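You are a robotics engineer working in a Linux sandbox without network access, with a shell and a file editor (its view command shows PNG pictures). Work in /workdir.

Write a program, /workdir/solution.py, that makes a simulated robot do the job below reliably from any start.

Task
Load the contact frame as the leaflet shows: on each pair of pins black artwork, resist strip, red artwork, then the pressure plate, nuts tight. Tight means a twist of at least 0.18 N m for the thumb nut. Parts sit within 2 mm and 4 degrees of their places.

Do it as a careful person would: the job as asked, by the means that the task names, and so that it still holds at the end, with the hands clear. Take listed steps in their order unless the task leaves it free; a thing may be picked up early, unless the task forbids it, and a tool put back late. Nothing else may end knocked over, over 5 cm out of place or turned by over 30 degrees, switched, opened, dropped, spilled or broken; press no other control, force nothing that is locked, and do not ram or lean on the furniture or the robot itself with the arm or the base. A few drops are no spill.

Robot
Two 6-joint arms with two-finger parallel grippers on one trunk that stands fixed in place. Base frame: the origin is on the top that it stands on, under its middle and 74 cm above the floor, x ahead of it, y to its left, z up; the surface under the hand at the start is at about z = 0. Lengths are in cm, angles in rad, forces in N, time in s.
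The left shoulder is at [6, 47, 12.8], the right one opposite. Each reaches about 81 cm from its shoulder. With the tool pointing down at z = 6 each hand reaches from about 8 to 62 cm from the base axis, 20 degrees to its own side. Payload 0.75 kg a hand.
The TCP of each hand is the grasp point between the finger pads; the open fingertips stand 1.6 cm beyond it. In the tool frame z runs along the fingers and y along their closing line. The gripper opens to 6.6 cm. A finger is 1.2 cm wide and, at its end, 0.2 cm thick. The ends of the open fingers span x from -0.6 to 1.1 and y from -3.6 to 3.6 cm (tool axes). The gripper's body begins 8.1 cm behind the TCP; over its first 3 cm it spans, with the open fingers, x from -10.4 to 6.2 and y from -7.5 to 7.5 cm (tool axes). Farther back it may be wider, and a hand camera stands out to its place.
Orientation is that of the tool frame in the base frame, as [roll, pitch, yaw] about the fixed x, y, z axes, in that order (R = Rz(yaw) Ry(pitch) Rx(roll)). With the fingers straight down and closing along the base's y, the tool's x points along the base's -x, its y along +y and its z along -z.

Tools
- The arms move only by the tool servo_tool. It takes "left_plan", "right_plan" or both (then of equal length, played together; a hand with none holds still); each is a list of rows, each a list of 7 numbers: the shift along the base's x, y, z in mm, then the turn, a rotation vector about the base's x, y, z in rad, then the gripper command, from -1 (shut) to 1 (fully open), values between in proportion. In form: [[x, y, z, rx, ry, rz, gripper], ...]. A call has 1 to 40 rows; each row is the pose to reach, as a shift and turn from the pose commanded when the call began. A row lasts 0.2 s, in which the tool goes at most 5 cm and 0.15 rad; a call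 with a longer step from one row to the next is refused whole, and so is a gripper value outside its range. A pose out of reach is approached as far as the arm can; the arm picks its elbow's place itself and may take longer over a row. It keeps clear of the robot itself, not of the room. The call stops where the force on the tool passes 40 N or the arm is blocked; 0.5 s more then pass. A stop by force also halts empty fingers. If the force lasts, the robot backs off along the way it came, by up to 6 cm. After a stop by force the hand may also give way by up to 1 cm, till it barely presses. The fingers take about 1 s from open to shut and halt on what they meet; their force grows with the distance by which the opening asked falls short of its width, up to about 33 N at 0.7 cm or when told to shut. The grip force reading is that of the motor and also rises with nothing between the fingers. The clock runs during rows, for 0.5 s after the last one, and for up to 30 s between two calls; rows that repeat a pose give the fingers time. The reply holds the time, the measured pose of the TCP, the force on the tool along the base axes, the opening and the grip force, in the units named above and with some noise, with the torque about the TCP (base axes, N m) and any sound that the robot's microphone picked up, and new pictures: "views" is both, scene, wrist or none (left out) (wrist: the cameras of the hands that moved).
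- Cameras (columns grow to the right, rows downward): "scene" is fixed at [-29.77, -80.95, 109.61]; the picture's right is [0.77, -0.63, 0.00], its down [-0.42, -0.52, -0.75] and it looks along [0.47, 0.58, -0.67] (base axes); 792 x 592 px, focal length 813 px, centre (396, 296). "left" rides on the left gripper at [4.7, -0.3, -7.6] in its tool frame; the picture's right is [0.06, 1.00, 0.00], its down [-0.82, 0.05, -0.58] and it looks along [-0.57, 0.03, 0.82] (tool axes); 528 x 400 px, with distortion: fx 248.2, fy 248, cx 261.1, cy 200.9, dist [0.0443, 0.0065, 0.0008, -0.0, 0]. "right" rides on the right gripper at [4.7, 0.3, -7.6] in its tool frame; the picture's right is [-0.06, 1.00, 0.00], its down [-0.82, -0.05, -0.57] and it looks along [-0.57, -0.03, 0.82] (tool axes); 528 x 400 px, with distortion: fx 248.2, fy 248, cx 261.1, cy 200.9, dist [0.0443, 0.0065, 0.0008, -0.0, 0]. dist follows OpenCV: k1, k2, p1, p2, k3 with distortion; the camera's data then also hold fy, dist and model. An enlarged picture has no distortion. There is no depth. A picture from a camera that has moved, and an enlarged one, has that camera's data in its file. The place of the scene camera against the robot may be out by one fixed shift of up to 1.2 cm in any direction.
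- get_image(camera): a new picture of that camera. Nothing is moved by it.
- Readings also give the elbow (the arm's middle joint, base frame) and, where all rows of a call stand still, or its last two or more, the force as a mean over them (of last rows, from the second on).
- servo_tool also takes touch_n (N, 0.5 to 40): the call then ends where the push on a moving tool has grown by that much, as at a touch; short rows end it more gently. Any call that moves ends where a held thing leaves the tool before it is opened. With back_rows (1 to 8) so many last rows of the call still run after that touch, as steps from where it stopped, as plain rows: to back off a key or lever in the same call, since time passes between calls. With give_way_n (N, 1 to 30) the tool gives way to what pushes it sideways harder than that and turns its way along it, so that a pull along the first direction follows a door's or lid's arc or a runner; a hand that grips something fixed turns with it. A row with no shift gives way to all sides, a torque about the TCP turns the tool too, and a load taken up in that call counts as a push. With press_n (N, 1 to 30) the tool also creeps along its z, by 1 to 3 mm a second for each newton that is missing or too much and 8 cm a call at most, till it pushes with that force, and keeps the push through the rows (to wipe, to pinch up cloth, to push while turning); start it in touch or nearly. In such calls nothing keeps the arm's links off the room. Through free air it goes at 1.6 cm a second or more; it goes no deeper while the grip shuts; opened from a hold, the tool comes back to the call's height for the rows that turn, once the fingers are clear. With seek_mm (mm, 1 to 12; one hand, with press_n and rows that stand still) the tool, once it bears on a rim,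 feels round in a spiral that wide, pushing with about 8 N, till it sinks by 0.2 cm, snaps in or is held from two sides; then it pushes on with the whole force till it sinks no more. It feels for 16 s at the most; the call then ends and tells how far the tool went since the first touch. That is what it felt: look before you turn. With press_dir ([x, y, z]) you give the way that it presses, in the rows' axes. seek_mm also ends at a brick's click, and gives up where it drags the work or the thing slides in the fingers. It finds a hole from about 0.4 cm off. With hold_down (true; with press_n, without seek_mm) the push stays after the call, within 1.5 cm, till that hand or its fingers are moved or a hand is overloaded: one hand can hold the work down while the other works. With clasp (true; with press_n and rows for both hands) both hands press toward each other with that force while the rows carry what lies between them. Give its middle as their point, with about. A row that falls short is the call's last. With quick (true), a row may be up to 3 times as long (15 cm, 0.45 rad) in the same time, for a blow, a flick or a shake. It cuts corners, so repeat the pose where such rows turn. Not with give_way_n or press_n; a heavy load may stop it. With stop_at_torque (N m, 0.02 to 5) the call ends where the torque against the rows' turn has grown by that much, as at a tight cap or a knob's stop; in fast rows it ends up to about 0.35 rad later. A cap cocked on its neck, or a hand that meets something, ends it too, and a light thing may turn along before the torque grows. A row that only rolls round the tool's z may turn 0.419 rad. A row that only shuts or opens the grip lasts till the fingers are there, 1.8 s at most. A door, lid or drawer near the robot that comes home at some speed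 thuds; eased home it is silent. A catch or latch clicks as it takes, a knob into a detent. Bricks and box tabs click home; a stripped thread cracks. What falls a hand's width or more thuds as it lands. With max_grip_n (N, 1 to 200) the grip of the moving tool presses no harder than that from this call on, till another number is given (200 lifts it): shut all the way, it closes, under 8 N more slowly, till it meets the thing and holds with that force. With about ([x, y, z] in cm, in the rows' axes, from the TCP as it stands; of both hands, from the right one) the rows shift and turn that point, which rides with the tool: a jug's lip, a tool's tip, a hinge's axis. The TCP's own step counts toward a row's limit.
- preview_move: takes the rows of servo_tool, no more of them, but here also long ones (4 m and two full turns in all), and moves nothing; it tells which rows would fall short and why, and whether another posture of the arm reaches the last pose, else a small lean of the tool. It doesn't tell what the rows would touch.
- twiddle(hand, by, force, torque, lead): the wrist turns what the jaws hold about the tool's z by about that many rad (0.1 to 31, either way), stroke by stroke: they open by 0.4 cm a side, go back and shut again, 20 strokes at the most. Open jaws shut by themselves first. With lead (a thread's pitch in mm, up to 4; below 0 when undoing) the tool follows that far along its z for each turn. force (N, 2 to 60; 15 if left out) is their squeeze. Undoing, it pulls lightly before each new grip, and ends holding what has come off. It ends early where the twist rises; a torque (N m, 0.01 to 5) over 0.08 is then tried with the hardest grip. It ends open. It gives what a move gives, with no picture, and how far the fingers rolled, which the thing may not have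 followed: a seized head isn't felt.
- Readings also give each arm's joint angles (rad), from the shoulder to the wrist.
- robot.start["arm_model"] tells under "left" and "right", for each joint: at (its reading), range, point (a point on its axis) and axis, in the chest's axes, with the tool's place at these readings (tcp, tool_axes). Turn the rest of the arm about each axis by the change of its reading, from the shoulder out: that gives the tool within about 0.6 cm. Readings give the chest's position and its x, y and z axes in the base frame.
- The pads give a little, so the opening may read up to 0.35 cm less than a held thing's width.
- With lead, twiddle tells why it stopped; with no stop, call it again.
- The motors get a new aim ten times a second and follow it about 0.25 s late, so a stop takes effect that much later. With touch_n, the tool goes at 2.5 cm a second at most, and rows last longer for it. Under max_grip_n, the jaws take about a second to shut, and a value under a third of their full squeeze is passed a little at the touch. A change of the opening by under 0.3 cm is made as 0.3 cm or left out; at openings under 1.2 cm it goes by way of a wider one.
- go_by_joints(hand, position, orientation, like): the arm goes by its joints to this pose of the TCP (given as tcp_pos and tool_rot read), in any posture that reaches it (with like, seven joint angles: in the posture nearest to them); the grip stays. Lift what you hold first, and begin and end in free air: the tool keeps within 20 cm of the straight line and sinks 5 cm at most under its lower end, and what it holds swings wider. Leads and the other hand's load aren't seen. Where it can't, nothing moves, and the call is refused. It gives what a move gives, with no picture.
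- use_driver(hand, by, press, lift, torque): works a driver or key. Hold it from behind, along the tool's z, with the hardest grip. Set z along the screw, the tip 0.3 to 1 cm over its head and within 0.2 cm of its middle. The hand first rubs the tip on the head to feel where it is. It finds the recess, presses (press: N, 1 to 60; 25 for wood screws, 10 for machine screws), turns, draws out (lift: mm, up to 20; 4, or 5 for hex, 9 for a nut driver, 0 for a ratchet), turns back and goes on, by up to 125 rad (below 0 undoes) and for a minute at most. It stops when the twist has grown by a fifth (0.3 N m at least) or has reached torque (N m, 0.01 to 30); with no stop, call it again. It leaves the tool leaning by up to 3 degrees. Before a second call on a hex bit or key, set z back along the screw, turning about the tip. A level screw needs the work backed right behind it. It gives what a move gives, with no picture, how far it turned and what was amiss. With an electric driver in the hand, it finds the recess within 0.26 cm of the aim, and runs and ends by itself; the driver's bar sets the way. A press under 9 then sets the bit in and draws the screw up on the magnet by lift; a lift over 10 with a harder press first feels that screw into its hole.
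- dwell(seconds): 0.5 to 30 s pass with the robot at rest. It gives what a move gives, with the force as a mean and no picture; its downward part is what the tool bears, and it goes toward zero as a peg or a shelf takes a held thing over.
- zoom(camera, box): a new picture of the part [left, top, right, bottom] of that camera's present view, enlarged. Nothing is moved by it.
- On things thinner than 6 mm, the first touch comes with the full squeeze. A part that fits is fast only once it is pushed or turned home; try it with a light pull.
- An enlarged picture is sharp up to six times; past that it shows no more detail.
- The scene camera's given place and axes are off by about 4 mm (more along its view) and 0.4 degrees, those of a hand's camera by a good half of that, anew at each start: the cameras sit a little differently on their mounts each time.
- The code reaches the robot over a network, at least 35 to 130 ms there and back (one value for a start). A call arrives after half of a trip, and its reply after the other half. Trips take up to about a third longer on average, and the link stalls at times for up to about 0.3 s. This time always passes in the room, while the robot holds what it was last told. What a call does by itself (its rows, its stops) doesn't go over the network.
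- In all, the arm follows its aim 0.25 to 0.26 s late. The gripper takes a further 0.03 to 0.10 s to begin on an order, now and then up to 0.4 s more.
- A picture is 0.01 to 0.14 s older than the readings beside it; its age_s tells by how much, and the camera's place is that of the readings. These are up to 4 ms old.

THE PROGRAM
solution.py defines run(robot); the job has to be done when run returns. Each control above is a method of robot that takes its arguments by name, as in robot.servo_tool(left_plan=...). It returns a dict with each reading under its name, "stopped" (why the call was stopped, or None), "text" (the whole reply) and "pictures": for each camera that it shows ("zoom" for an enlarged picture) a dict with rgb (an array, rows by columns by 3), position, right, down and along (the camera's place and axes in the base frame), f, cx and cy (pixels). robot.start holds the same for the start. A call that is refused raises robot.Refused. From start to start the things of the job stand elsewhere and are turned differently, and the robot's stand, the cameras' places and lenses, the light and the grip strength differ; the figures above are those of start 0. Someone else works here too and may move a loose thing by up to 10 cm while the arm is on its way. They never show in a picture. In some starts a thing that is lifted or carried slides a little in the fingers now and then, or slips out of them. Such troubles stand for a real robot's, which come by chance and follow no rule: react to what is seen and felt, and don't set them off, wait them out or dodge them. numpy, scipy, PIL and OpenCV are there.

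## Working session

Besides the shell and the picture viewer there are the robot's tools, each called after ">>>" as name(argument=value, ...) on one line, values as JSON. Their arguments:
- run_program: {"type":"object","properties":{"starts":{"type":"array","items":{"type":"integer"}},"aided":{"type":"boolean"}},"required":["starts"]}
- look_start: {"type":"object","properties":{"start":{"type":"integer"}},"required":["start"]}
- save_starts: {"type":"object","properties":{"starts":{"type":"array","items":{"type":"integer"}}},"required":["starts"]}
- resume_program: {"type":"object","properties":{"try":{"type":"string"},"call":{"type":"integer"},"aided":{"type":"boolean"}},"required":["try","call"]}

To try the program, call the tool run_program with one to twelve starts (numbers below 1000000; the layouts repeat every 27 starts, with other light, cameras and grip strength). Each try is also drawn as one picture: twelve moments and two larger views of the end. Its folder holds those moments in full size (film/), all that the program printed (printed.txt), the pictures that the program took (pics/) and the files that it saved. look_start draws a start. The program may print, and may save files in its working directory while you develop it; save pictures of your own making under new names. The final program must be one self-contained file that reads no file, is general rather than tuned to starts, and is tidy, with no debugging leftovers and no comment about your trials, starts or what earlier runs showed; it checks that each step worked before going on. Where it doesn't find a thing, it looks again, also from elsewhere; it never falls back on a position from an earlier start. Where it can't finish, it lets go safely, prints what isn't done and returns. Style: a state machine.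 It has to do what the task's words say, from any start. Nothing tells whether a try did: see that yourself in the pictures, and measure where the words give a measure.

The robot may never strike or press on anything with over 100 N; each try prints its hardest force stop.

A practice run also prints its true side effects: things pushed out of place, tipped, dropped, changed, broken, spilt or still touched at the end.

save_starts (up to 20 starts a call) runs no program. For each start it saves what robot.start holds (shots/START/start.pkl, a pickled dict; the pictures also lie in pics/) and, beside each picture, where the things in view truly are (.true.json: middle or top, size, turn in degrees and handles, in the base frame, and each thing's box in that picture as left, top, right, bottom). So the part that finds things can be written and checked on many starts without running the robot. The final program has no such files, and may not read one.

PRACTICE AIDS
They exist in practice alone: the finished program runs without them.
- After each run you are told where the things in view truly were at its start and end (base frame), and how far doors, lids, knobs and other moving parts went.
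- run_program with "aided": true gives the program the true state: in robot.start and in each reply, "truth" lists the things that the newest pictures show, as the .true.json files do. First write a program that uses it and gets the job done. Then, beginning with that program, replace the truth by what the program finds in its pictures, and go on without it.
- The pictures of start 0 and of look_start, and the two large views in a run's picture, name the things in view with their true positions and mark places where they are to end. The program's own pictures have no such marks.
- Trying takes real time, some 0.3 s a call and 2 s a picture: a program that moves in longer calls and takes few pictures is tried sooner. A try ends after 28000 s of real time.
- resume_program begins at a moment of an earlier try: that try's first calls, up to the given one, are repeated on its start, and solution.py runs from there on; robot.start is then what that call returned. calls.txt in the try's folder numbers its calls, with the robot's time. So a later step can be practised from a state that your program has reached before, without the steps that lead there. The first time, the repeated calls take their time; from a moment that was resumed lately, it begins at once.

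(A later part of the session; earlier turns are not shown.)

View /workdir/v/a.png

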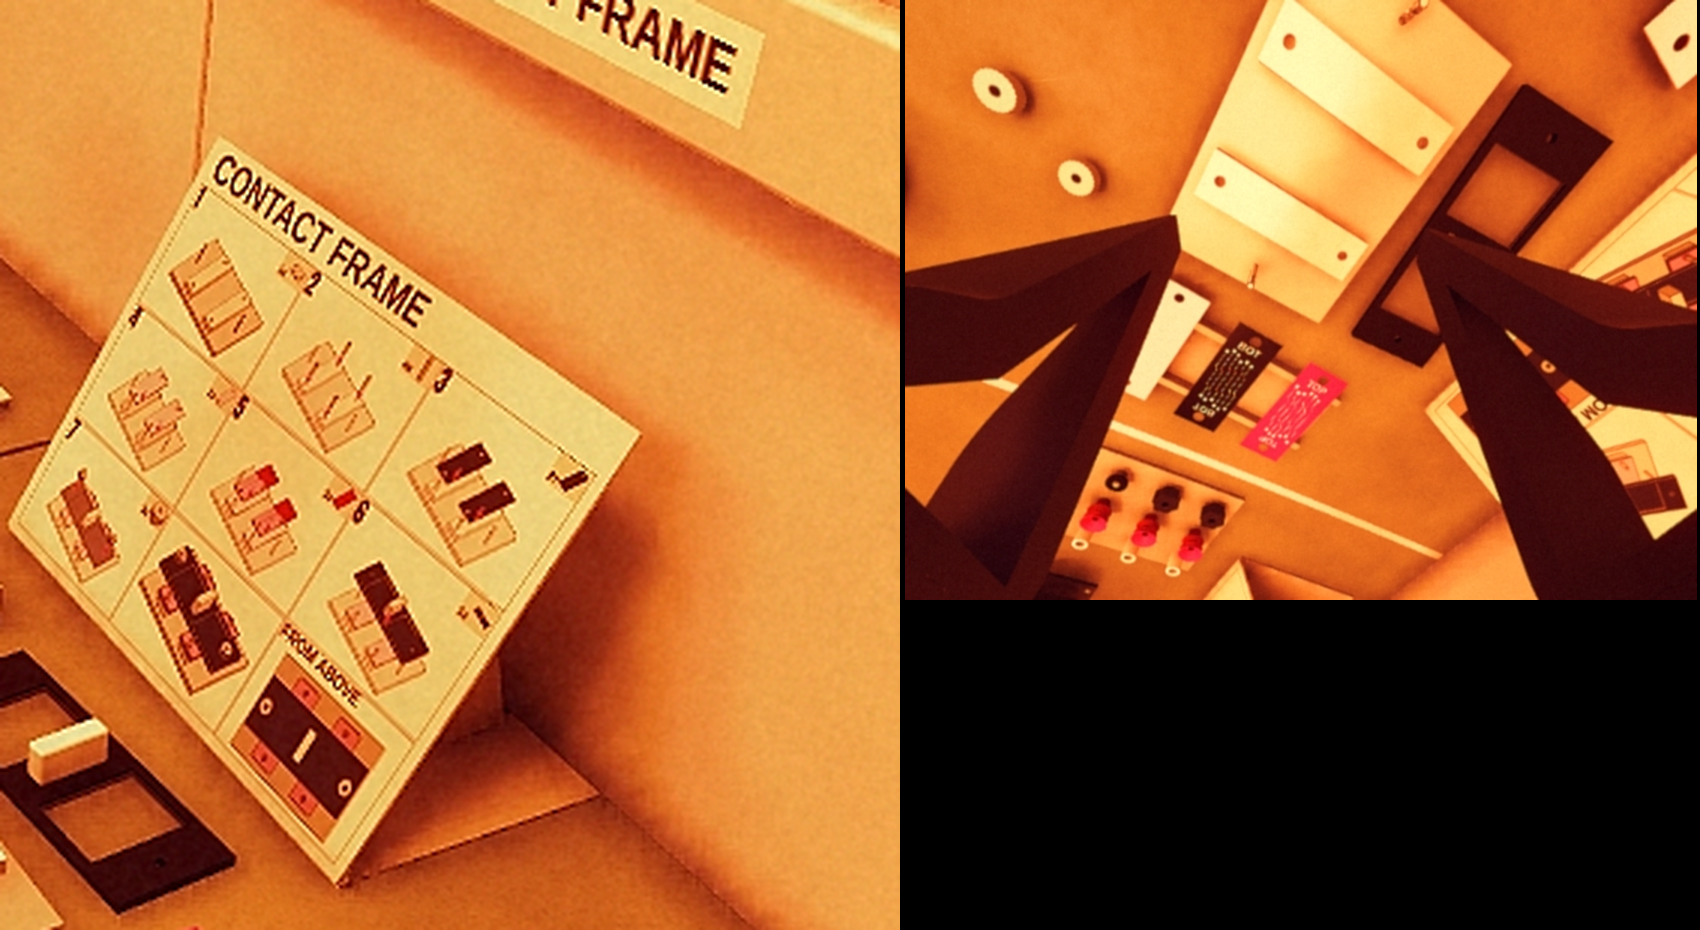

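```bash
cd /workdir; cat mk.sh; ls src; cat src/0*.py 2>/dev/null; cat src/10_geom.py src/20_edges.py
```

```text
#!/bin/bash
# usage: mk.sh [dev tail files]
cd /workdir
python3 - "$@" <<'P'
import glob,sys
parts=[open(f).read().strip('\n') for f in sorted(glob.glob('src/*.py'))+sys.argv[1:]]
open('solution.py','w').write('\n\n\n'.join(parts)+'\n')
P
python3 -c "import ast;ast.parse(open('solution.py').read())" && wc -l solution.py
10_geom.py
20_edges.py
30_shapes.py
33_kinds.py
35_search.py
40_arm.py
50_bench.py
60_hand.py
70_job.py
import copy
from dataclasses import dataclass
from enum import Enum, auto
from itertools import chain, product

import cv2
import numpy as np
from scipy.spatial.transform import Rotation

# ---------------------------------------------------------------------------
# Geometry. Lengths are in cm, poses are 4 x 4 matrices.
# ---------------------------------------------------------------------------

X_AXIS, Y_AXIS, Z_AXIS = np.eye(3)
DEG = np.pi / 180


def unit(v):
    v = np.asarray(v, float)
    return v / np.maximum(np.linalg.norm(v, axis=-1, keepdims=True), 1e-12)


def norm(v):
    return float(np.linalg.norm(v))


def wrap(angle, period=2 * np.pi):
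    return (angle + period / 2) % period - period / 2


def rot(vector):
    return cv2.Rodrigues(np.asarray(vector, float))[0]


def rot_vector(R):
    return Rotation.from_matrix(R).as_rotvec()


def pose(position=(0, 0, 0), R=None):
    T = np.eye(4)
    T[:3, 3] = position
    if R is not None:
        T[:3, :3] = R
    return T


def shift(x=0.0, y=0.0, z=0.0):
    return pose((x, y, z))


def turn(axis, angle):
    return pose(R=rot(np.asarray(axis) * angle))


def flat_pose(x, y, z, yaw):
    return pose((x, y, z), rot(Z_AXIS * yaw))


def inv(T):
    return pose(-T[:3, :3].T @ T[:3, 3], T[:3, :3].T)


def apply(T, points):
    return np.asarray(points, float) @ T[:3, :3].T + T[:3, 3]


def yaw_of(T):
    return float(np.arctan2(T[1, 0], T[0, 0]))


def tilt_of(T):
    return float(np.arccos(np.clip(T[2, 2], -1, 1)))


def pose_gap(A, B):
    """Shift and rotation vector, in base axes, that lead from pose A to pose B."""
    return np.r_[B[:3, 3] - A[:3, 3], rot_vector(B[:3, :3] @ A[:3, :3].T)]


def moved(T, gap):
    return pose(T[:3, 3] + gap[:3], rot(gap[3:]) @ T[:3, :3])


# ---------------------------------------------------------------------------
# Pictures, and fitting a part's edges to them
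# ---------------------------------------------------------------------------

# How (red, green, blue) change from outside an edge to inside it, under the safelight.
BRIGHT, DARK, RED, EITHER = (0.4, 0.9, 0.15), (-0.7, -0.7, 0.0), (0.25, -0.62, 0.75), (0.0, 0.0, 0.0)


class View:
    """One picture with its lens. Points are given in the camera's own axes."""

    def __init__(self, picture):
        self.rgb = picture["rgb"]
        self.size = np.array(self.rgb.shape[1::-1])
        axes = np.c_[picture["right"], picture["down"], picture["along"]]
        self.read_pose = pose(picture["position"], Rotation.from_matrix(axes).as_matrix())
        self.f = np.array([picture["f"], picture.get("fy", picture["f"])], float)
        self.centre = np.array([picture["cx"], picture["cy"]], float) - 0.5
        self.dist = np.array(picture.get("dist", np.zeros(5)), float)
        self.free = np.ones(self.rgb.shape[:2], np.uint8)
        self.blockers = []
        self.smoothed = {}

    def pixels(self, points):
        xy = points[..., :2] / np.maximum(points[..., 2:], 0.05)
        if self.dist.any():
            k1, k2, p1, p2, k3 = self.dist
            x, y = xy[..., 0], xy[..., 1]
            r2 = np.minimum(x * x + y * y, 4.0)
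            gain = 1 + r2 * (k1 + r2 * (k2 + r2 * k3))
            xy = np.stack([x * gain + 2 * p1 * x * y + p2 * (r2 + 2 * x * x),
                           y * gain + p1 * (r2 + 2 * y * y) + 2 * p2 * x * y], -1)
        return xy * self.f + self.centre

    def shows(self, pixels, margin=3):
        inside = np.all((pixels >= margin) & (pixels <= self.size - 1 - margin), -1)
        at = np.clip(np.rint(pixels), 0, self.size - 1).astype(int)
        return inside & (self.free[at[..., 1], at[..., 0]] > 0)

    def sample(self, pixels, blur=0.8):
        """The smoothed colours at these pixels."""
        if blur not in self.smoothed:
            self.smoothed[blur] = cv2.GaussianBlur(self.rgb.astype(np.float32), (0, 0), blur)
        grid = pixels.reshape(-1, pixels.shape[-2], 2).astype(np.float32)
        values = cv2.remap(self.smoothed[blur], grid, None, cv2.INTER_LINEAR,
                           borderMode=cv2.BORDER_REPLICATE)
        return values.reshape(*pixels.shape[:-1], 3)


@dataclass
class Edges:
    """Points on edges, with the edge's direction, the way to its inside, and its look."""
    at: np.ndarray
    along: np.ndarray
    inward: np.ndarray
    tone: np.ndarray
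    weight: np.ndarray

    @staticmethod
    def make(at, along, inward, tone, weight):
        def each(v):
            return np.broadcast_to(np.asarray(v, float), (len(at), np.shape(v)[-1]))
        return Edges(at, each(along), each(inward), each(tone), np.full(len(at), float(weight)))

    @staticmethod
    def join(parts):
        return Edges(*(np.concatenate(column) for column in zip(*(p.columns() for p in parts))))

    def columns(self):
        return self.at, self.along, self.inward, self.tone, self.weight

    def only(self, keep):
        return Edges(*(column[keep] for column in self.columns()))

    def placed(self, T):
        R = T[:3, :3].T
        return Edges(apply(T, self.at), self.along @ R, self.inward @ R, self.tone, self.weight)


def line(a, b, inward, tone, weight=1.0, step=0.2, trim=0.1):
    a, b = np.asarray(a, float), np.asarray(b, float)
    length = norm(b - a)
    s = np.linspace(trim, length - trim, max(2, int(length / step)))
    return Edges.make(a + np.outer(s, unit(b - a)), unit(b - a), inward, tone, weight)


def circle(centre, radius, tone, weight=1.0, count=24):
    angle = (np.arange(count) + 0.5) * 2 * np.pi / count
    out = np.c_[np.cos(angle), np.sin(angle), np.zeros(count)]
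    return Edges.make(np.asarray(centre) + radius * out, np.cross(Z_AXIS, out), -out, tone, weight)


def box_outline(eye, centre, half, z_range, tone, weight=1.0, step=0.2, silhouette=False):
    """A block's top edges; with silhouette, the lower edge of each side that faces the eye."""
    centre, parts = np.array([*centre, 0.0]), []
    for k, axis, other in ((0, X_AXIS, Y_AXIS), (1, Y_AXIS, X_AXIS)):
        for out in (axis, -axis):
            middle = centre + out * half[k]
            facing = (eye - middle) @ out > 0
            middle = middle + Z_AXIS * z_range[0 if facing and silhouette else 1]
            parts.append(line(middle - other * half[1 - k], middle + other * half[1 - k],
                              -out, tone, weight, step))
    return Edges.join(parts)


def rod_sides(eye, foot, radius, z_range, tone, weight=1.0, step=0.1):
    """The two outlines of an upright cylinder."""
    foot = np.array([*foot, 0.0])
    to_eye = (eye - foot) * (1, 1, 0)
    cos = min(radius / max(norm(to_eye), 1e-6), 1.0)
    parts = []
    for side in (-1, 1):
        out = rot(Z_AXIS * side * np.arccos(cos)) @ unit(to_eye)
        a, b = (foot + out * radius + Z_AXIS * z for z in z_range)
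        parts.append(line(a, b, -out, tone, weight, step, trim=0.05))
    edges = Edges.join(parts)
    return edges.only(np.full(len(edges.at), cos < 0.4))


@dataclass
class Solid:
    """A block or an upright rod, which hides what lies behind it and is in the hand's way."""
    T: np.ndarray
    half: tuple
    round: bool = False

    def placed(self, T):
        return Solid(T @ self.T, self.half, self.round)

    def distance(self, points):
        local = np.abs(apply(inv(self.T), points))
        if self.round:
            local[:, 0], local[:, 1] = np.hypot(local[:, 0], local[:, 1]), 0
        beyond = local - self.half
        return np.linalg.norm(np.maximum(beyond, 0), axis=1) + np.minimum(beyond.max(1), 0)

    def hides(self, eye, points, margin):
        back = inv(self.T)
        start = apply(back, eye)
        ray = apply(back, points) - start
        ray[np.abs(ray) < 1e-9] = 1e-9
        half = np.asarray(self.half) + margin
        ends = (np.stack([-half, half])[:, None] - start) / ray
        enter, leave = ends.min(0).max(1), ends.max(0).min(1)
        if self.round:
            a, b = (ray[:, :2] ** 2).sum(1), ray[:, :2] @ start[:2]
            root = b * b - a * (start[:2] @ start[:2] - half[0] ** 2)
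            spread = np.sqrt(np.maximum(root, 0))
            enter = np.maximum(enter, (-b - spread) / a)
            leave = np.where(root > 0, np.minimum(leave, (-b + spread) / a), -1)
        return (enter < leave) & (leave > 0) & (enter < 1)


def block(centre, half, z_range, round=False):
    low, high = z_range
    return Solid(shift(*centre, (low + high) / 2), (*half, (high - low) / 2), round)


def rod(centre, radius, z_range):
    return block(centre, (radius, radius), z_range, round=True)


def in_sight(eye, points, solids, margin):
    return ~np.any([np.zeros(len(points))] + [solid.hides(eye, points, margin) for solid in solids], 0)


def seen_edges(shape, eye):
    """The edges of a shape that it does not itself hide from eye (in its own axes)."""
    edges = shape.edges(eye)
    return edges.only(in_sight(eye, edges.at, shape.solids, -0.02))


def project_edges(view, edges, T):
    """Pixel and inward pixel normal of each edge point, and whether the picture shows it."""
    placed = edges.placed(T)
    pixels = view.pixels(placed.at)
    tangent = unit(view.pixels(placed.at + 0.01 * placed.along) - pixels)
    normal = np.c_[-tangent[:, 1], tangent[:, 0]]
    inward = view.pixels(placed.at + 0.01 * placed.inward) - pixels
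    normal *= np.where((normal * inward).sum(1) < 0, -1, 1)[:, None]
    clear = in_sight(np.zeros(3), placed.at, view.blockers, 0.12)
    return pixels, normal, clear & view.shows(pixels) & (placed.at[:, 2] > 1)


def edge_strength(view, pixels, normal, tone, offsets, blur):
    """The step in colour, of the expected kind, at each offset along each normal."""
    tangent = np.c_[-normal[:, 1], normal[:, 0]]
    spacing = offsets[1] - offsets[0]
    steps = np.r_[offsets - spacing / 2, offsets[-1] + spacing / 2]
    track = pixels[:, None] + normal[:, None] * steps[:, None]
    values = sum(view.sample(track + tangent[:, None] * k * blur, blur) for k in (-2, 0, 2)) / 3
    slope = np.diff(values, axis=1) / spacing * blur
    strength = np.where(tone.any(1)[:, None], np.maximum((slope * tone[:, None]).sum(2), 0),
                        np.linalg.norm(slope, axis=2))
    return strength * view.shows(track[:, 1:], 1)


def edge_candidates(view, pixels, normal, tone, reach):
    """Offsets and credibility of the three clearest edges along each normal."""
    blur = 0.8 if reach <= 5 else 1.3 if reach <= 14 else 2.2
    spacing = 1.0 if reach <= 14 else 2.0
    offsets = np.arange(-reach - spacing, reach + 1.5 * spacing, spacing)
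    strength = edge_strength(view, pixels, normal, tone, offsets, blur)
    before, here, after = strength[:, :-2], strength[:, 1:-1], strength[:, 2:]
    peak = np.where((here > before) & (here >= after), here, 0)
    fine = 0.5 * (before - after) / np.minimum(before - 2 * here + after, -1e-6)
    best = np.argsort(-peak, axis=1)[:, :3]
    where = np.take_along_axis(offsets[1:-1] + spacing * np.clip(fine, -0.5, 0.5), best, 1)
    peak = np.take_along_axis(peak, best, 1)
    credit = peak ** 2 / (peak ** 2 + 2.5 ** 2) * np.sqrt(peak / np.maximum(peak[:, :1], 1e-6))
    return where, credit


@dataclass
class Fit:
    T: np.ndarray           # the shape's pose in camera axes
    shown: float            # share of its edges that lie in the pictures
    support: float          # share of those that the pictures confirm
    covariance: np.ndarray  # of shift and turn, in the shape's own axes

    def confirms(self, shown, support=0.7):
        return self.shown > shown and self.support > support

    @property
    def spread(self):
        """How uncertain the shape's place is, across the line of sight."""
        across = np.cross(np.eye(3), unit(inv(self.T)[:3, 3]))
        return float(np.sqrt(np.trace(across @ self.covariance[:3, :3] @ across.T)))


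def fit_shape(views, shape, T, freedom, reach):
    """Moves a shape, from pose T in camera axes, onto its edges in views from one camera place.

    freedom gives the expected deviation along and about the shape's own axes,
    reach how far edges are sought at first (cm, at the shape).
    """
    anchor, prior = T, np.diag(1 / np.asarray(freedom, float) ** 2)
    for reach in np.geomspace(reach, 0.07, round(1.6 * np.log(reach / 0.07)) + 1):
        edges, found = seen_edges(shape, inv(T)[:3, 3]), []
        for view in views:
            pixels, normal, shown = project_edges(view, edges, T)
            if shown.sum() < 3:
                continue
            part = edges.only(shown)
            scale = view.f[0] / np.median(apply(T, part.at)[:, 2])
            width = max(2.0, np.ceil(reach * scale))
            offsets, credit = edge_candidates(view, pixels[shown], normal[shown], part.tone, width)
            base = (pixels[shown] * normal[shown]).sum(1)
            noise = 0.35 + 0.004 * scale
            found.append((view, part, normal[shown], base[:, None] + offsets, credit, width, noise))
        if not found:
            return Fit(T, 0.0, 0.0, np.linalg.inv(prior))
        for narrowing in (0.6, 0.45, 0.33, 0.25, 0.2):
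            off = inv(anchor) @ T
            information = prior.copy()
            pull = -prior @ np.r_[off[:3, 3], rot_vector(off[:3, :3])]
            support, count = 0.0, 0
            for view, part, normal, targets, credit, width, noise in found:
                points = apply(T, part.at)
                miss = targets - (view.pixels(points) * normal).sum(1)[:, None]
                sigma = max(width * narrowing, 1.6 * noise)
                share = credit * np.exp(-0.5 * (miss / sigma) ** 2)
                share /= share.sum(1, keepdims=True) + 0.15
                nf = normal * view.f / points[:, 2:]
                slope = np.c_[nf, -(nf * points[:, :2]).sum(1) / points[:, 2]] @ T[:3, :3]
                J = np.c_[slope, np.cross(part.at, slope)]
                weight = part.weight / max(sigma, 2.5 * noise) ** 2
                information += (J * (share.sum(1) * weight)[:, None]).T @ J
                pull += J.T @ ((share * miss).sum(1) * weight)
                support += (credit * (np.abs(miss) < 3 * noise)).max(1) @ part.weight
                count += part.weight.sum()
            step = np.linalg.solve(information, pull)
            T = T @ pose(step[:3], rot(step[3:]))
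    return Fit(T, count / edges.weight.sum() / len(views), support / count, np.linalg.inv(information))


def best_fit(views, shape, T, freedom, reach, starts, sure=0.8):
    """The fit from pose T or, where that is doubtful, a clearly better one from other starts (own axes)."""
    fit = fit_shape(views, shape, T, freedom, reach)
    if fit.support > sure:
        return fit
    others = [fit_shape(views, shape, T @ start, freedom, reach) for start in starts]
    better = [other for other in others
              if other.support > fit.support + 0.05 and other.support * other.shown > fit.support * fit.shown]
    return max(better, key=lambda other: other.support, default=fit)
```

```bash
cd /workdir; cat src/40_arm.py
```

```text
# ---------------------------------------------------------------------------
# An arm: its kinematics, their calibration from pictures, and its moves
# ---------------------------------------------------------------------------

DOWN = np.diag([-1.0, 1.0, -1.0])
FINGERTIP = np.array([0.28, 0.0, 1.62])     # middle of the fingers' ends, in tool axes
TRAVEL_HEIGHT = 9.0


class Trouble(Exception):
    """A step did not work out; the text says what was seen or felt."""


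class NotSeen(Trouble):
    def __init__(self, thing):
        super().__init__(f"the {thing.kind.name} is not seen at {thing.at.round(1)}")
        self.thing = thing


class Stopped(Trouble):
    """The robot ended a move early."""


def hand_axes(heading, lean=0.0):
    """Fingers down, the hand camera looking toward heading; lean swings its gaze downward."""
    return rot(Z_AXIS * heading) @ rot(Y_AXIS * lean) @ DOWN


def fingertips_at(point, heading, lean=0.0):
    R = hand_axes(heading, lean)
    return pose(point - R @ FINGERTIP, R)


def twists(axes, points, at):
    """Columns: the shift of point at and the turn, for a unit turn about each axis."""
    return np.vstack([np.cross(axes, at - points).T, np.transpose(axes)])


class Chain:
    """The six joints as the robot describes them."""

    def __init__(self, start, side):
        model, chest = start["arm_model"][side], np.array(start["chest position"])
        self.used = [k for k, axis in enumerate(model["axis"]) if norm(axis) > 0.5]
        self.at, self.range = (np.array(model[key])[self.used] for key in ("at", "range"))
        self.points = np.array(model["point"])[self.used] + chest
        self.axes = unit(np.array(model["axis"])[self.used])
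        axes = Rotation.from_matrix(np.transpose(model["tool_axes"])).as_matrix()
        self.tool = pose(model["tcp"] + chest, axes)
        self.shoulder = self.points[1]
        self.low = self.range[:, 0] + (0.03, 0.03, 0.35, 1.4, 2.0, 0.03)
        self.high = self.range[:, 1] - (0.03, 0.03, 0.03, 1.4, 0.03, 0.03)

    def forward(self, q):
        """The tool's pose, and the axes of the joints with a point on each."""
        T, axes, points = np.eye(4), [], []
        for axis, point, angle in zip(self.axes, self.points, q - self.at):
            axes.append(T[:3, :3] @ axis)
            points.append(T[:3, :3] @ point + T[:3, 3])
            R = rot(axis * angle)
            T = T @ pose(point - R @ point, R)
        return T @ self.tool, np.array(axes), np.array(points)

    def solve(self, T, q):
        """The joint angles near q that give pose T, or None."""
        for _ in range(40):
            now, axes, points = self.forward(q)
            gap = pose_gap(now, T)
            if np.abs(gap).max() < 1e-5:
                return np.r_[q[:5], wrap(q[5])]
            step = np.linalg.lstsq(twists(axes, points, now[:3, 3]), gap, rcond=1e-6)[0]
            q = q + step * min(1.0, 0.4 / np.abs(step[:5]).max())
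        return None

    def posture(self, T):
        """The elbow-up joint angles for pose T, or None where they come near a limit."""
        here, there = (P[:2, 3] - self.shoulder[:2] for P in (self.tool, T))
        swing = wrap(np.arctan2(there[1], there[0]) - np.arctan2(here[1], here[0]))
        q = np.array([self.at[0] + swing * self.axes[0, 2], 0.2, 1.5, 0.0, 1.4, 0.0])
        gap = pose_gap(self.forward(q)[0], T)
        q[5] = gap[5]
        q = self.solve(T, q)
        return q if q is not None and np.all((q > self.low) & (q < self.high)) else None

    def strain(self, q):
        """A cost that grows with the wrist's roll and toward the joints' limits and the trunk."""
        elbow, wrist = self.forward(q)[2][[2, 4], :2]
        forearm = np.linalg.norm(np.linspace(elbow, wrist, 12), axis=1).min()
        trunk = min(forearm - 18, wrist[0] - 14 + max(0, abs(wrist[1]) - 20) / 4)
        room = np.r_[np.minimum(q - self.low, self.high - q) - (0.07, 0.07, 0.15, 0.2, 0.05, 0.12), trunk]
        tight = np.maximum(1 - room / (0.2, 0.2, 0.4, 0.2, 0.2, 0.15, 2.5), 0)
        return 0.2 * abs(q[5]) + 2.5 * tight @ tight if room.min() > 0 else np.inf


class Calibration:
    """What lies between the readings and the truth: joint offsets, the arm's base, the camera's mount."""
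    NOISE = np.r_[[0.025] * 3, [0.08 * DEG] * 3]

    def __init__(self, chain, mount):
        self.chain, self.given_mount = chain, mount
        self.prior = np.r_[[2.5 * DEG] * 6, 2.0, 2.0, 1.0, 0.5 * DEG, 0.5 * DEG, 2 * DEG, [0.2] * 3, [0.3 * DEG] * 3]
        self.covariance = np.diag(self.prior ** 2)
        self.sightings = []
        self.take(np.zeros(18))

    def take(self, values):
        self.values, self.offsets = values, values[:6]
        foot = pose(self.chain.points[0])
        self.base = moved(foot, values[6:12]) @ inv(foot)
        self.mount = moved(self.given_mount, values[12:])

    def tool(self, q):
        return self.base @ self.chain.forward(q + self.offsets)[0]

    def slopes(self, q, in_camera):
        """The pose of a thing that the camera sees so, and how each value changes it (its own axes)."""
        tool, axes, points = self.chain.forward(q + self.offsets)
        tool, axes, points = self.base @ tool, axes @ self.base[:3, :3].T, apply(self.base, points)
        camera = tool @ self.mount
        T, R, none = camera @ in_camera, tool[:3, :3], np.zeros((3, 3))
        J = np.hstack([twists(axes, points, T[:3, 3]),
                       np.vstack([np.eye(3), none]), twists(np.eye(3), points[0], T[:3, 3]),
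                       np.vstack([R, none]), twists(R.T, camera[:3, 3], T[:3, 3])])
        return T, np.kron(np.eye(2), T[:3, :3].T) @ J

    def doubt(self, q, in_camera):
        """How far off a thing's place in the camera may be, along and about its own axes."""
        J = self.slopes(q, in_camera)[1]
        return np.sqrt(np.diag(J @ self.covariance @ J.T))

    def gain(self, q, in_camera):
        """How much a sighting of a thing at that pose in the camera would teach."""
        J = self.slopes(q, in_camera)[1] / (self.NOISE * norm(in_camera[:3, 3]) / 15)[:, None]
        return np.linalg.slogdet(np.eye(6) + J @ self.covariance @ J.T)[1]

    def learn(self, q, fit, truth):
        """Adds a sighting of a thing whose true pose is known."""
        self.sightings.append((q, fit.T, truth, np.linalg.inv(fit.covariance + np.diag(self.NOISE ** 2))))
        for _ in range(2):
            information, pull = np.diag(self.prior ** -2.0), -self.values / self.prior ** 2
            for q, in_camera, truth, weight in self.sightings:
                T, J = self.slopes(q, in_camera)
                off = inv(T) @ truth
                miss = np.r_[off[:3, 3], rot_vector(off[:3, :3])]
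                expected = np.linalg.inv(weight) + J @ self.covariance @ J.T
                weight = weight / (1 + miss @ np.linalg.solve(expected, miss) / 20)
                information += J.T @ weight @ J
                pull += J.T @ weight @ miss
            self.take(self.values + np.linalg.solve(information, pull))
        self.covariance = np.linalg.inv(information)


class Slack:
    """Learns how far each joint trails its command, so that the command can lead it by as much.

    The trail is made of friction, the sag under the arm's weight, a part that varies from move to
    move, and the error in the commanded pose as it is reckoned here.
    """
    SCATTER = np.array([2.0, 2.5, 4.0, 2.0, 3.0, 2.5]) * 1e-3

    def __init__(self, chain):
        self.chain = chain
        friction, sag = np.array([[2.6, 17, 6.5, 3, 4, 2.8], [0, 19, 11, 70, 35, 0]]) * 1e-3
        self.values = np.r_[np.zeros(6), friction, sag, 0, 0, 0.45, 0, -0.006, 0]
        spread = np.r_[self.SCATTER, friction / 4, sag / 3, [0.2] * 3, [0.004] * 3]
        self.covariance = np.diag(spread ** 2)

    def slopes(self, q, sides):
        T, axes, points = self.chain.forward(q)
        lever = np.cross(axes, apply(T, (0, 0, -12)) - points)[:, 2] / 40
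        load = np.r_[1, 0.18 + 0.82 * abs(lever[1]), 1, 1, 1, 1]
        own = np.eye(6)
        own[3:, 3:] = T[:3, :3]
        reckoning = np.linalg.lstsq(twists(axes, points, T[:3, 3]), own, rcond=1e-4)[0]
        return np.hstack([np.eye(6), np.diag(sides * load), np.diag(lever), -reckoning])

    def command(self, q, sides=0.0):
        """The command that holds the joints at q; sides, from -1 to 1, is which way it pulls them."""
        return q + self.slopes(q, sides) @ self.values

    def sides(self, q, command):
        middle = self.command(q)
        return (command - middle) / (self.command(q, 1.0) - middle)

    def restart(self):
        """After a stop the robot takes the measured pose as its command."""
        self.values[18:] = self.covariance[18:] = self.covariance[:, 18:] = 0
        self.covariance[18:, 18:] = np.diag(np.r_[[0.1] * 3, [0.002] * 3] ** 2)

    def learn(self, q, command, travel, last_leg):
        """After a free move: a joint that moved to the end trails by its full friction."""
        kept = np.r_[[np.exp(-0.03 - norm(travel) / 0.25)] * 6, np.ones(18)]
        self.values *= kept
        self.covariance *= np.outer(kept, kept)
        self.covariance[:6, :6] += np.diag((1 - kept[:6] ** 2) * self.SCATTER ** 2)
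        sides = self.sides(q, command)
        moving = (np.abs(last_leg) > 1.5e-3) & (travel * last_leg > 0)
        use = moving | (np.abs(sides) > 1)
        H = self.slopes(q, np.sign(np.where(moving, last_leg, sides)))[use]
        noise = np.diag((0.5 * self.SCATTER + 0.02 * np.minimum(np.abs(last_leg), 0.1))[use] ** 2)
        gain = self.covariance @ H.T @ np.linalg.inv(H @ self.covariance @ H.T + noise)
        self.values += gain @ ((command - q)[use] - H @ self.values)
        self.values[6:12] = np.maximum(self.values[6:12], 1e-3)
        self.covariance -= gain @ H @ self.covariance


class Arm:
    FINGER = np.array([(0.66, 0.0, 2.0), (0.66, 0.25, 2.0), (-0.2, 0.0, 1.75), (-0.2, 0.25, 1.75),
                       (2.35, 0.0, -4.3), (2.75, 0.5, -4.7), (2.55, 2.6, -4.2), (2.2, 2.7, -5.5),
                       (-1.0, 0.0, -3.0), (-1.0, 0.0, -6.0), (1.0, 4.0, -7.0), (2.3, 3.3, -4.6)])

    def __init__(self, robot, side):
        self.robot, self.side = robot, side
        self.chain = Chain(robot.start, side)
        self.slack, self.grip = Slack(self.chain), 1.0
        self.shunned = []   # poses that something kept the hand from
        self.read(robot.start)
        self.command = self.chain.solve(pose(self.chain.forward(self.q)[0][:3, 3], DOWN), self.q)
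        camera = View(robot.start["pictures"][side]).read_pose
        self.calibration = Calibration(self.chain, inv(self.chain.forward(self.q)[0]) @ camera)

    def read(self, reply):
        """Takes the joint angles that best agree with both the read angles and the read pose."""
        side = self.side
        R = Rotation.from_euler("xyz", reply[side + "_tool_rot"]).as_matrix()
        q = np.array(reply[side + "_joint angles"])[self.chain.used]
        T, axes, points = self.chain.forward(q)
        trust = np.array([0.04] * 3 + [0.7] * 3)
        J = twists(axes, points, T[:3, 3]) * trust[:, None]
        gap = pose_gap(T, pose(reply[side + "_tcp_pos"], R)) * trust
        self.q = q + np.linalg.solve(J.T @ J + np.eye(6), J.T @ gap)
        self.opening = reply[side + "_opening"]
        self.twist = -R[:, 2] @ reply[side + "_wrist_torque"]
        return reply

    @property
    def tool(self):
        return self.calibration.tool(self.q)

    @property
    def camera(self):
        return self.tool @ self.calibration.mount

    def posture(self, T):
        """The joint readings at which the tool truly is at T, or None."""
        q = self.chain.posture(inv(self.calibration.base) @ T)
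        return None if q is None else q - self.calibration.offsets

    def call(self, tool, **arguments):
        reply = self.read(getattr(self.robot, tool)(**arguments))
        if reply["stopped"] or "out of reach" in reply["text"]:
            self.command = self.q
            self.slack.restart()
            raise Stopped(f"the {self.side} hand stopped: {reply['stopped'] or 'out of reach'}")
        return reply

    def plan(self, commands):
        """Joint commands as rows for the robot."""
        begin, rows, turned = self.chain.forward(self.command)[0], [], np.zeros(3)
        for command in commands:
            way, short = np.split(pose_gap(begin, self.chain.forward(command)[0]), 2)
            turned = min(short, short - 2 * np.pi * unit(short), key=lambda each: norm(each - turned))
            rows.append(np.r_[10 * way, turned, self.grip].tolist())
        return {self.side + "_plan": rows}

    def play(self, commands, **options):
        """Sends joint commands, as rows of a permitted length."""
        rows = [self.command]
        for command in commands:
            gap = pose_gap(*(self.chain.forward(c)[0] for c in (rows[-1], command)))
            count = int(max(norm(gap[:3]) / 4.4, norm(gap[3:]) / 0.138)) + 1
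            rows += list(np.linspace(rows[-1], command, count + 1)[1:])
        for leg in np.array_split(rows[1:], (len(rows) + 38) // 40):
            reply = self.call("servo_tool", **self.plan(leg), **options)
            self.command = leg[-1]
        return reply

    def route(self, start, goal, stride=1):
        """Joint angles, row by row, that take the TCP straight to a goal and ease off at the end."""
        model = self.calibration
        begin, T = model.tool(start), model.tool(goal)
        span = max(norm(T[:3, 3] - begin[:3, 3]) / 3.5, norm(pose_gap(begin, T)[3:]) / 0.12,
                   np.abs(goal - start).max() / 0.12, 1e-6)
        count = int(np.ceil(span / stride))
        shares = np.arange(1, count + 1) / count
        if count > 1:
            shares = np.insert(shares, -1, 1 - 0.25 / count)
        route = []
        for share in shares:
            q = start + share * (goal - start)
            way = pose(begin[:3, 3] + share * (T[:3, 3] - begin[:3, 3]), model.tool(q)[:3, :3])
            straight = self.chain.solve(inv(model.base) @ way, q + model.offsets)
            route.append(q if straight is None else straight - model.offsets)
        return route

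    def go(self, T, touching=False):
        """Moves the tool straight to its true pose T; touching, where it may meet something."""
        goal = self.posture(T)
        if goal is None:
            raise Trouble(f"the {self.side} hand cannot reach {T[:3, 3].round(1)}")
        route = np.array([self.q, self.q] + self.route(self.q, goal))
        travels = route[2:] - route[:-2]
        resting = np.clip(self.slack.sides(self.q, self.command), -0.5, 0.5)
        sides = np.where(np.abs(travels) > 6e-4, np.sign(travels), resting)
        self.play([self.slack.command(q, side) for q, side in zip(route[2:], sides)])
        if not touching:
            self.slack.learn(self.q, self.command, self.q - route[0], travels[-1])

    def lifted(self, T, rise):
        """Pose T lifted, and drawn in or pushed out as far as the arm's reach requires."""
        inward = unit((self.chain.shoulder - T[:3, 3]) * (1, 1, 0))
        choices = [pose(rise * (Z_AXIS + pull * inward)) @ T for pull in (0, 0.4, 0.8, -0.4, 1.4)]
        return next((P for P in choices if self.posture(P) is not None), choices[0])

    def raised(self, T):
        """Pose T lifted to travelling height."""
        rise = TRAVEL_HEIGHT - apply(T, FINGERTIP)[2]
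        return self.lifted(T, rise) if rise > 1.5 else T

    def travel(self, T):
        """Goes to T over the things on the bench."""
        now = self.tool
        for waypoint in (self.raised(now), self.raised(T)):
            if waypoint is not now and waypoint is not T:
                self.go(waypoint)
        self.go(T)

    def may_travel(self, T):
        """Whether the robot would let the arm go to T, with some room to its trunk and its own base."""
        stops = [self.q] + [self.posture(P) for P in (self.raised(self.tool), self.raised(T), T)]
        if any(q is None for q in stops):
            return False
        for P, toward in product((T, self.raised(T)), (np.zeros(3), self.chain.shoulder)):
            nearer = self.posture(pose(unit((toward - T[:3, 3]) * (1, 1, 0))) @ P)
            stops += [] if nearer is None else [nearer]
        route = [q for a, b in zip(stops, stops[1:]) for q in self.route(a, b, stride=4)]
        plan = self.plan([self.slack.command(q) for q in route[:40]])
        return "every row is in reach" in self.robot.preview_move(**plan)["text"]

    def miss(self, T, points=(FINGERTIP,)):
        """The largest sideways and vertical distances of these tool points from where T has them."""
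        gaps = apply(T, points) - apply(self.tool, points)
        return np.linalg.norm(gaps[:, :2], axis=1).max(), np.abs(gaps[:, 2]).max()

    def settle(self, T, points=(FINGERTIP,), sideways=0.08, vertical=0.15, touching=False):
        """Goes to T and corrects till the tool is there within the tolerances, or gives up near it."""
        slack = copy.deepcopy(self.slack)
        for tries in range(8):
            excess = np.subtract(self.miss(T, points), (sideways, vertical)).max()
            if excess <= 0:
                return
            if tries > 2 and excess > 0.3:
                self.slack = slack
                self.shunned.append(T)
                raise Trouble(f"the {self.side} hand is held off {T[:3, 3].round(1)}")
            self.go(T, touching=touching)

    def dip_slope(self, point):
        """How a tool point moves for each radian of the shoulder alone."""
        _, axes, points = self.chain.forward(self.q + self.calibration.offsets)
        base = self.calibration.base
        return np.cross(base[:3, :3] @ axes[1], apply(self.tool, point) - apply(base, points[1]))

    def dip(self, depth, point, wiggle=0.0):
        """Lowers the tool by the shoulder alone, so that friction holds the other joints in line.

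        With wiggle (cm) the waist and wrist then circle, which lets a chamfer draw the part in.
        """
        travel = np.eye(6)[1] * depth / -self.dip_slope(point)[2]
        low = self.slack.command(self.q + travel, np.sign(travel))
        commands = [low - travel * share for share in (1.0, 0.6, 0.3, 0.0)]
        if wiggle:
            swing = self.slack.values[6:12] + wiggle / np.array([40, 40, 35, 20, 22, 6])
            commands += [low + swing * (np.cos(a), 0, 0, 0, np.sin(a), np.cos(1.5 * a))
                         for a in np.arange(8) * np.pi / 2] + [low]
        self.play(commands)

    def roll(self, angle, press=False, **options):
        """Turns the last joint alone to this reading; with press, the shoulder bears down by some newtons."""
        route = np.linspace(self.q, np.r_[self.q[:5], angle], min(int(abs(angle - self.q[5]) / 0.06) + 2, 41))
        try:
            self.play([self.slack.command(q, 1.6 * press * np.eye(6)[1]) for q in route[1:]], **options)
        except Stopped as stop:
            if "torque" not in str(stop):
                raise

    def set_fingers(self, opening, force=None):
        """Opens or shuts the fingers where the hand stands, and returns the opening that they got to."""
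        self.grip = float(np.clip(2 * opening / FULL_OPENING - 1, -1, 1))
        options = {} if force is None else {"max_grip_n": force}
        resting = self.slack.command(self.q)
        self.play([resting] if opening else [(resting + self.command) / 2] * 3, **options)
        return self.opening

    def look(self):
        self.call("dwell", seconds=0.5)
        return self.mask_fingers(View(self.robot.get_image(camera=self.side)["pictures"][self.side]))

    def zoom(self, view, points, margin=0.5):
        """An enlarged view round these points (camera axes), from the same place as view."""
        pixels = view.pixels(points)
        room = margin * view.f[0] / points[:, 2].min()
        half = max((np.ptp(pixels, axis=0) / 2 + room) / view.size) * view.size
        half = np.clip(half, view.size / 10, view.size / 2 - 1)
        middle = np.clip((pixels.min(0) + pixels.max(0)) / 2, half, view.size - half)
        box = np.rint(np.r_[middle - half, middle + half]).astype(int).tolist()
        return self.mask_fingers(View(self.robot.zoom(camera=self.side, box=box)["pictures"]["zoom"]))

    def mask_fingers(self, view):
        for side in (-1, 1):
            corners = (self.FINGER + (0, self.opening / 2, 0)) * (1, side, 1)
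            seen = apply(inv(self.calibration.mount), corners)
            pixels = seen[:, :2] / np.maximum(seen[:, 2:], 0.5) * view.f + view.centre
            cv2.fillConvexPoly(view.free, cv2.convexHull(np.rint(pixels).astype(np.int32)), 0)
        view.free = cv2.erode(view.free, np.ones((7, 7), np.uint8), iterations=round(view.f[0] / 250))
        return view

    def view_pose(self, point, distance, heading, lean, row=-0.3):
        """The tool pose from which the camera has point this far off, above the fingers in its picture."""
        R = hand_axes(heading, lean)
        return pose(point - R @ apply(self.calibration.mount, distance * unit((0, row, 1))), R)
```

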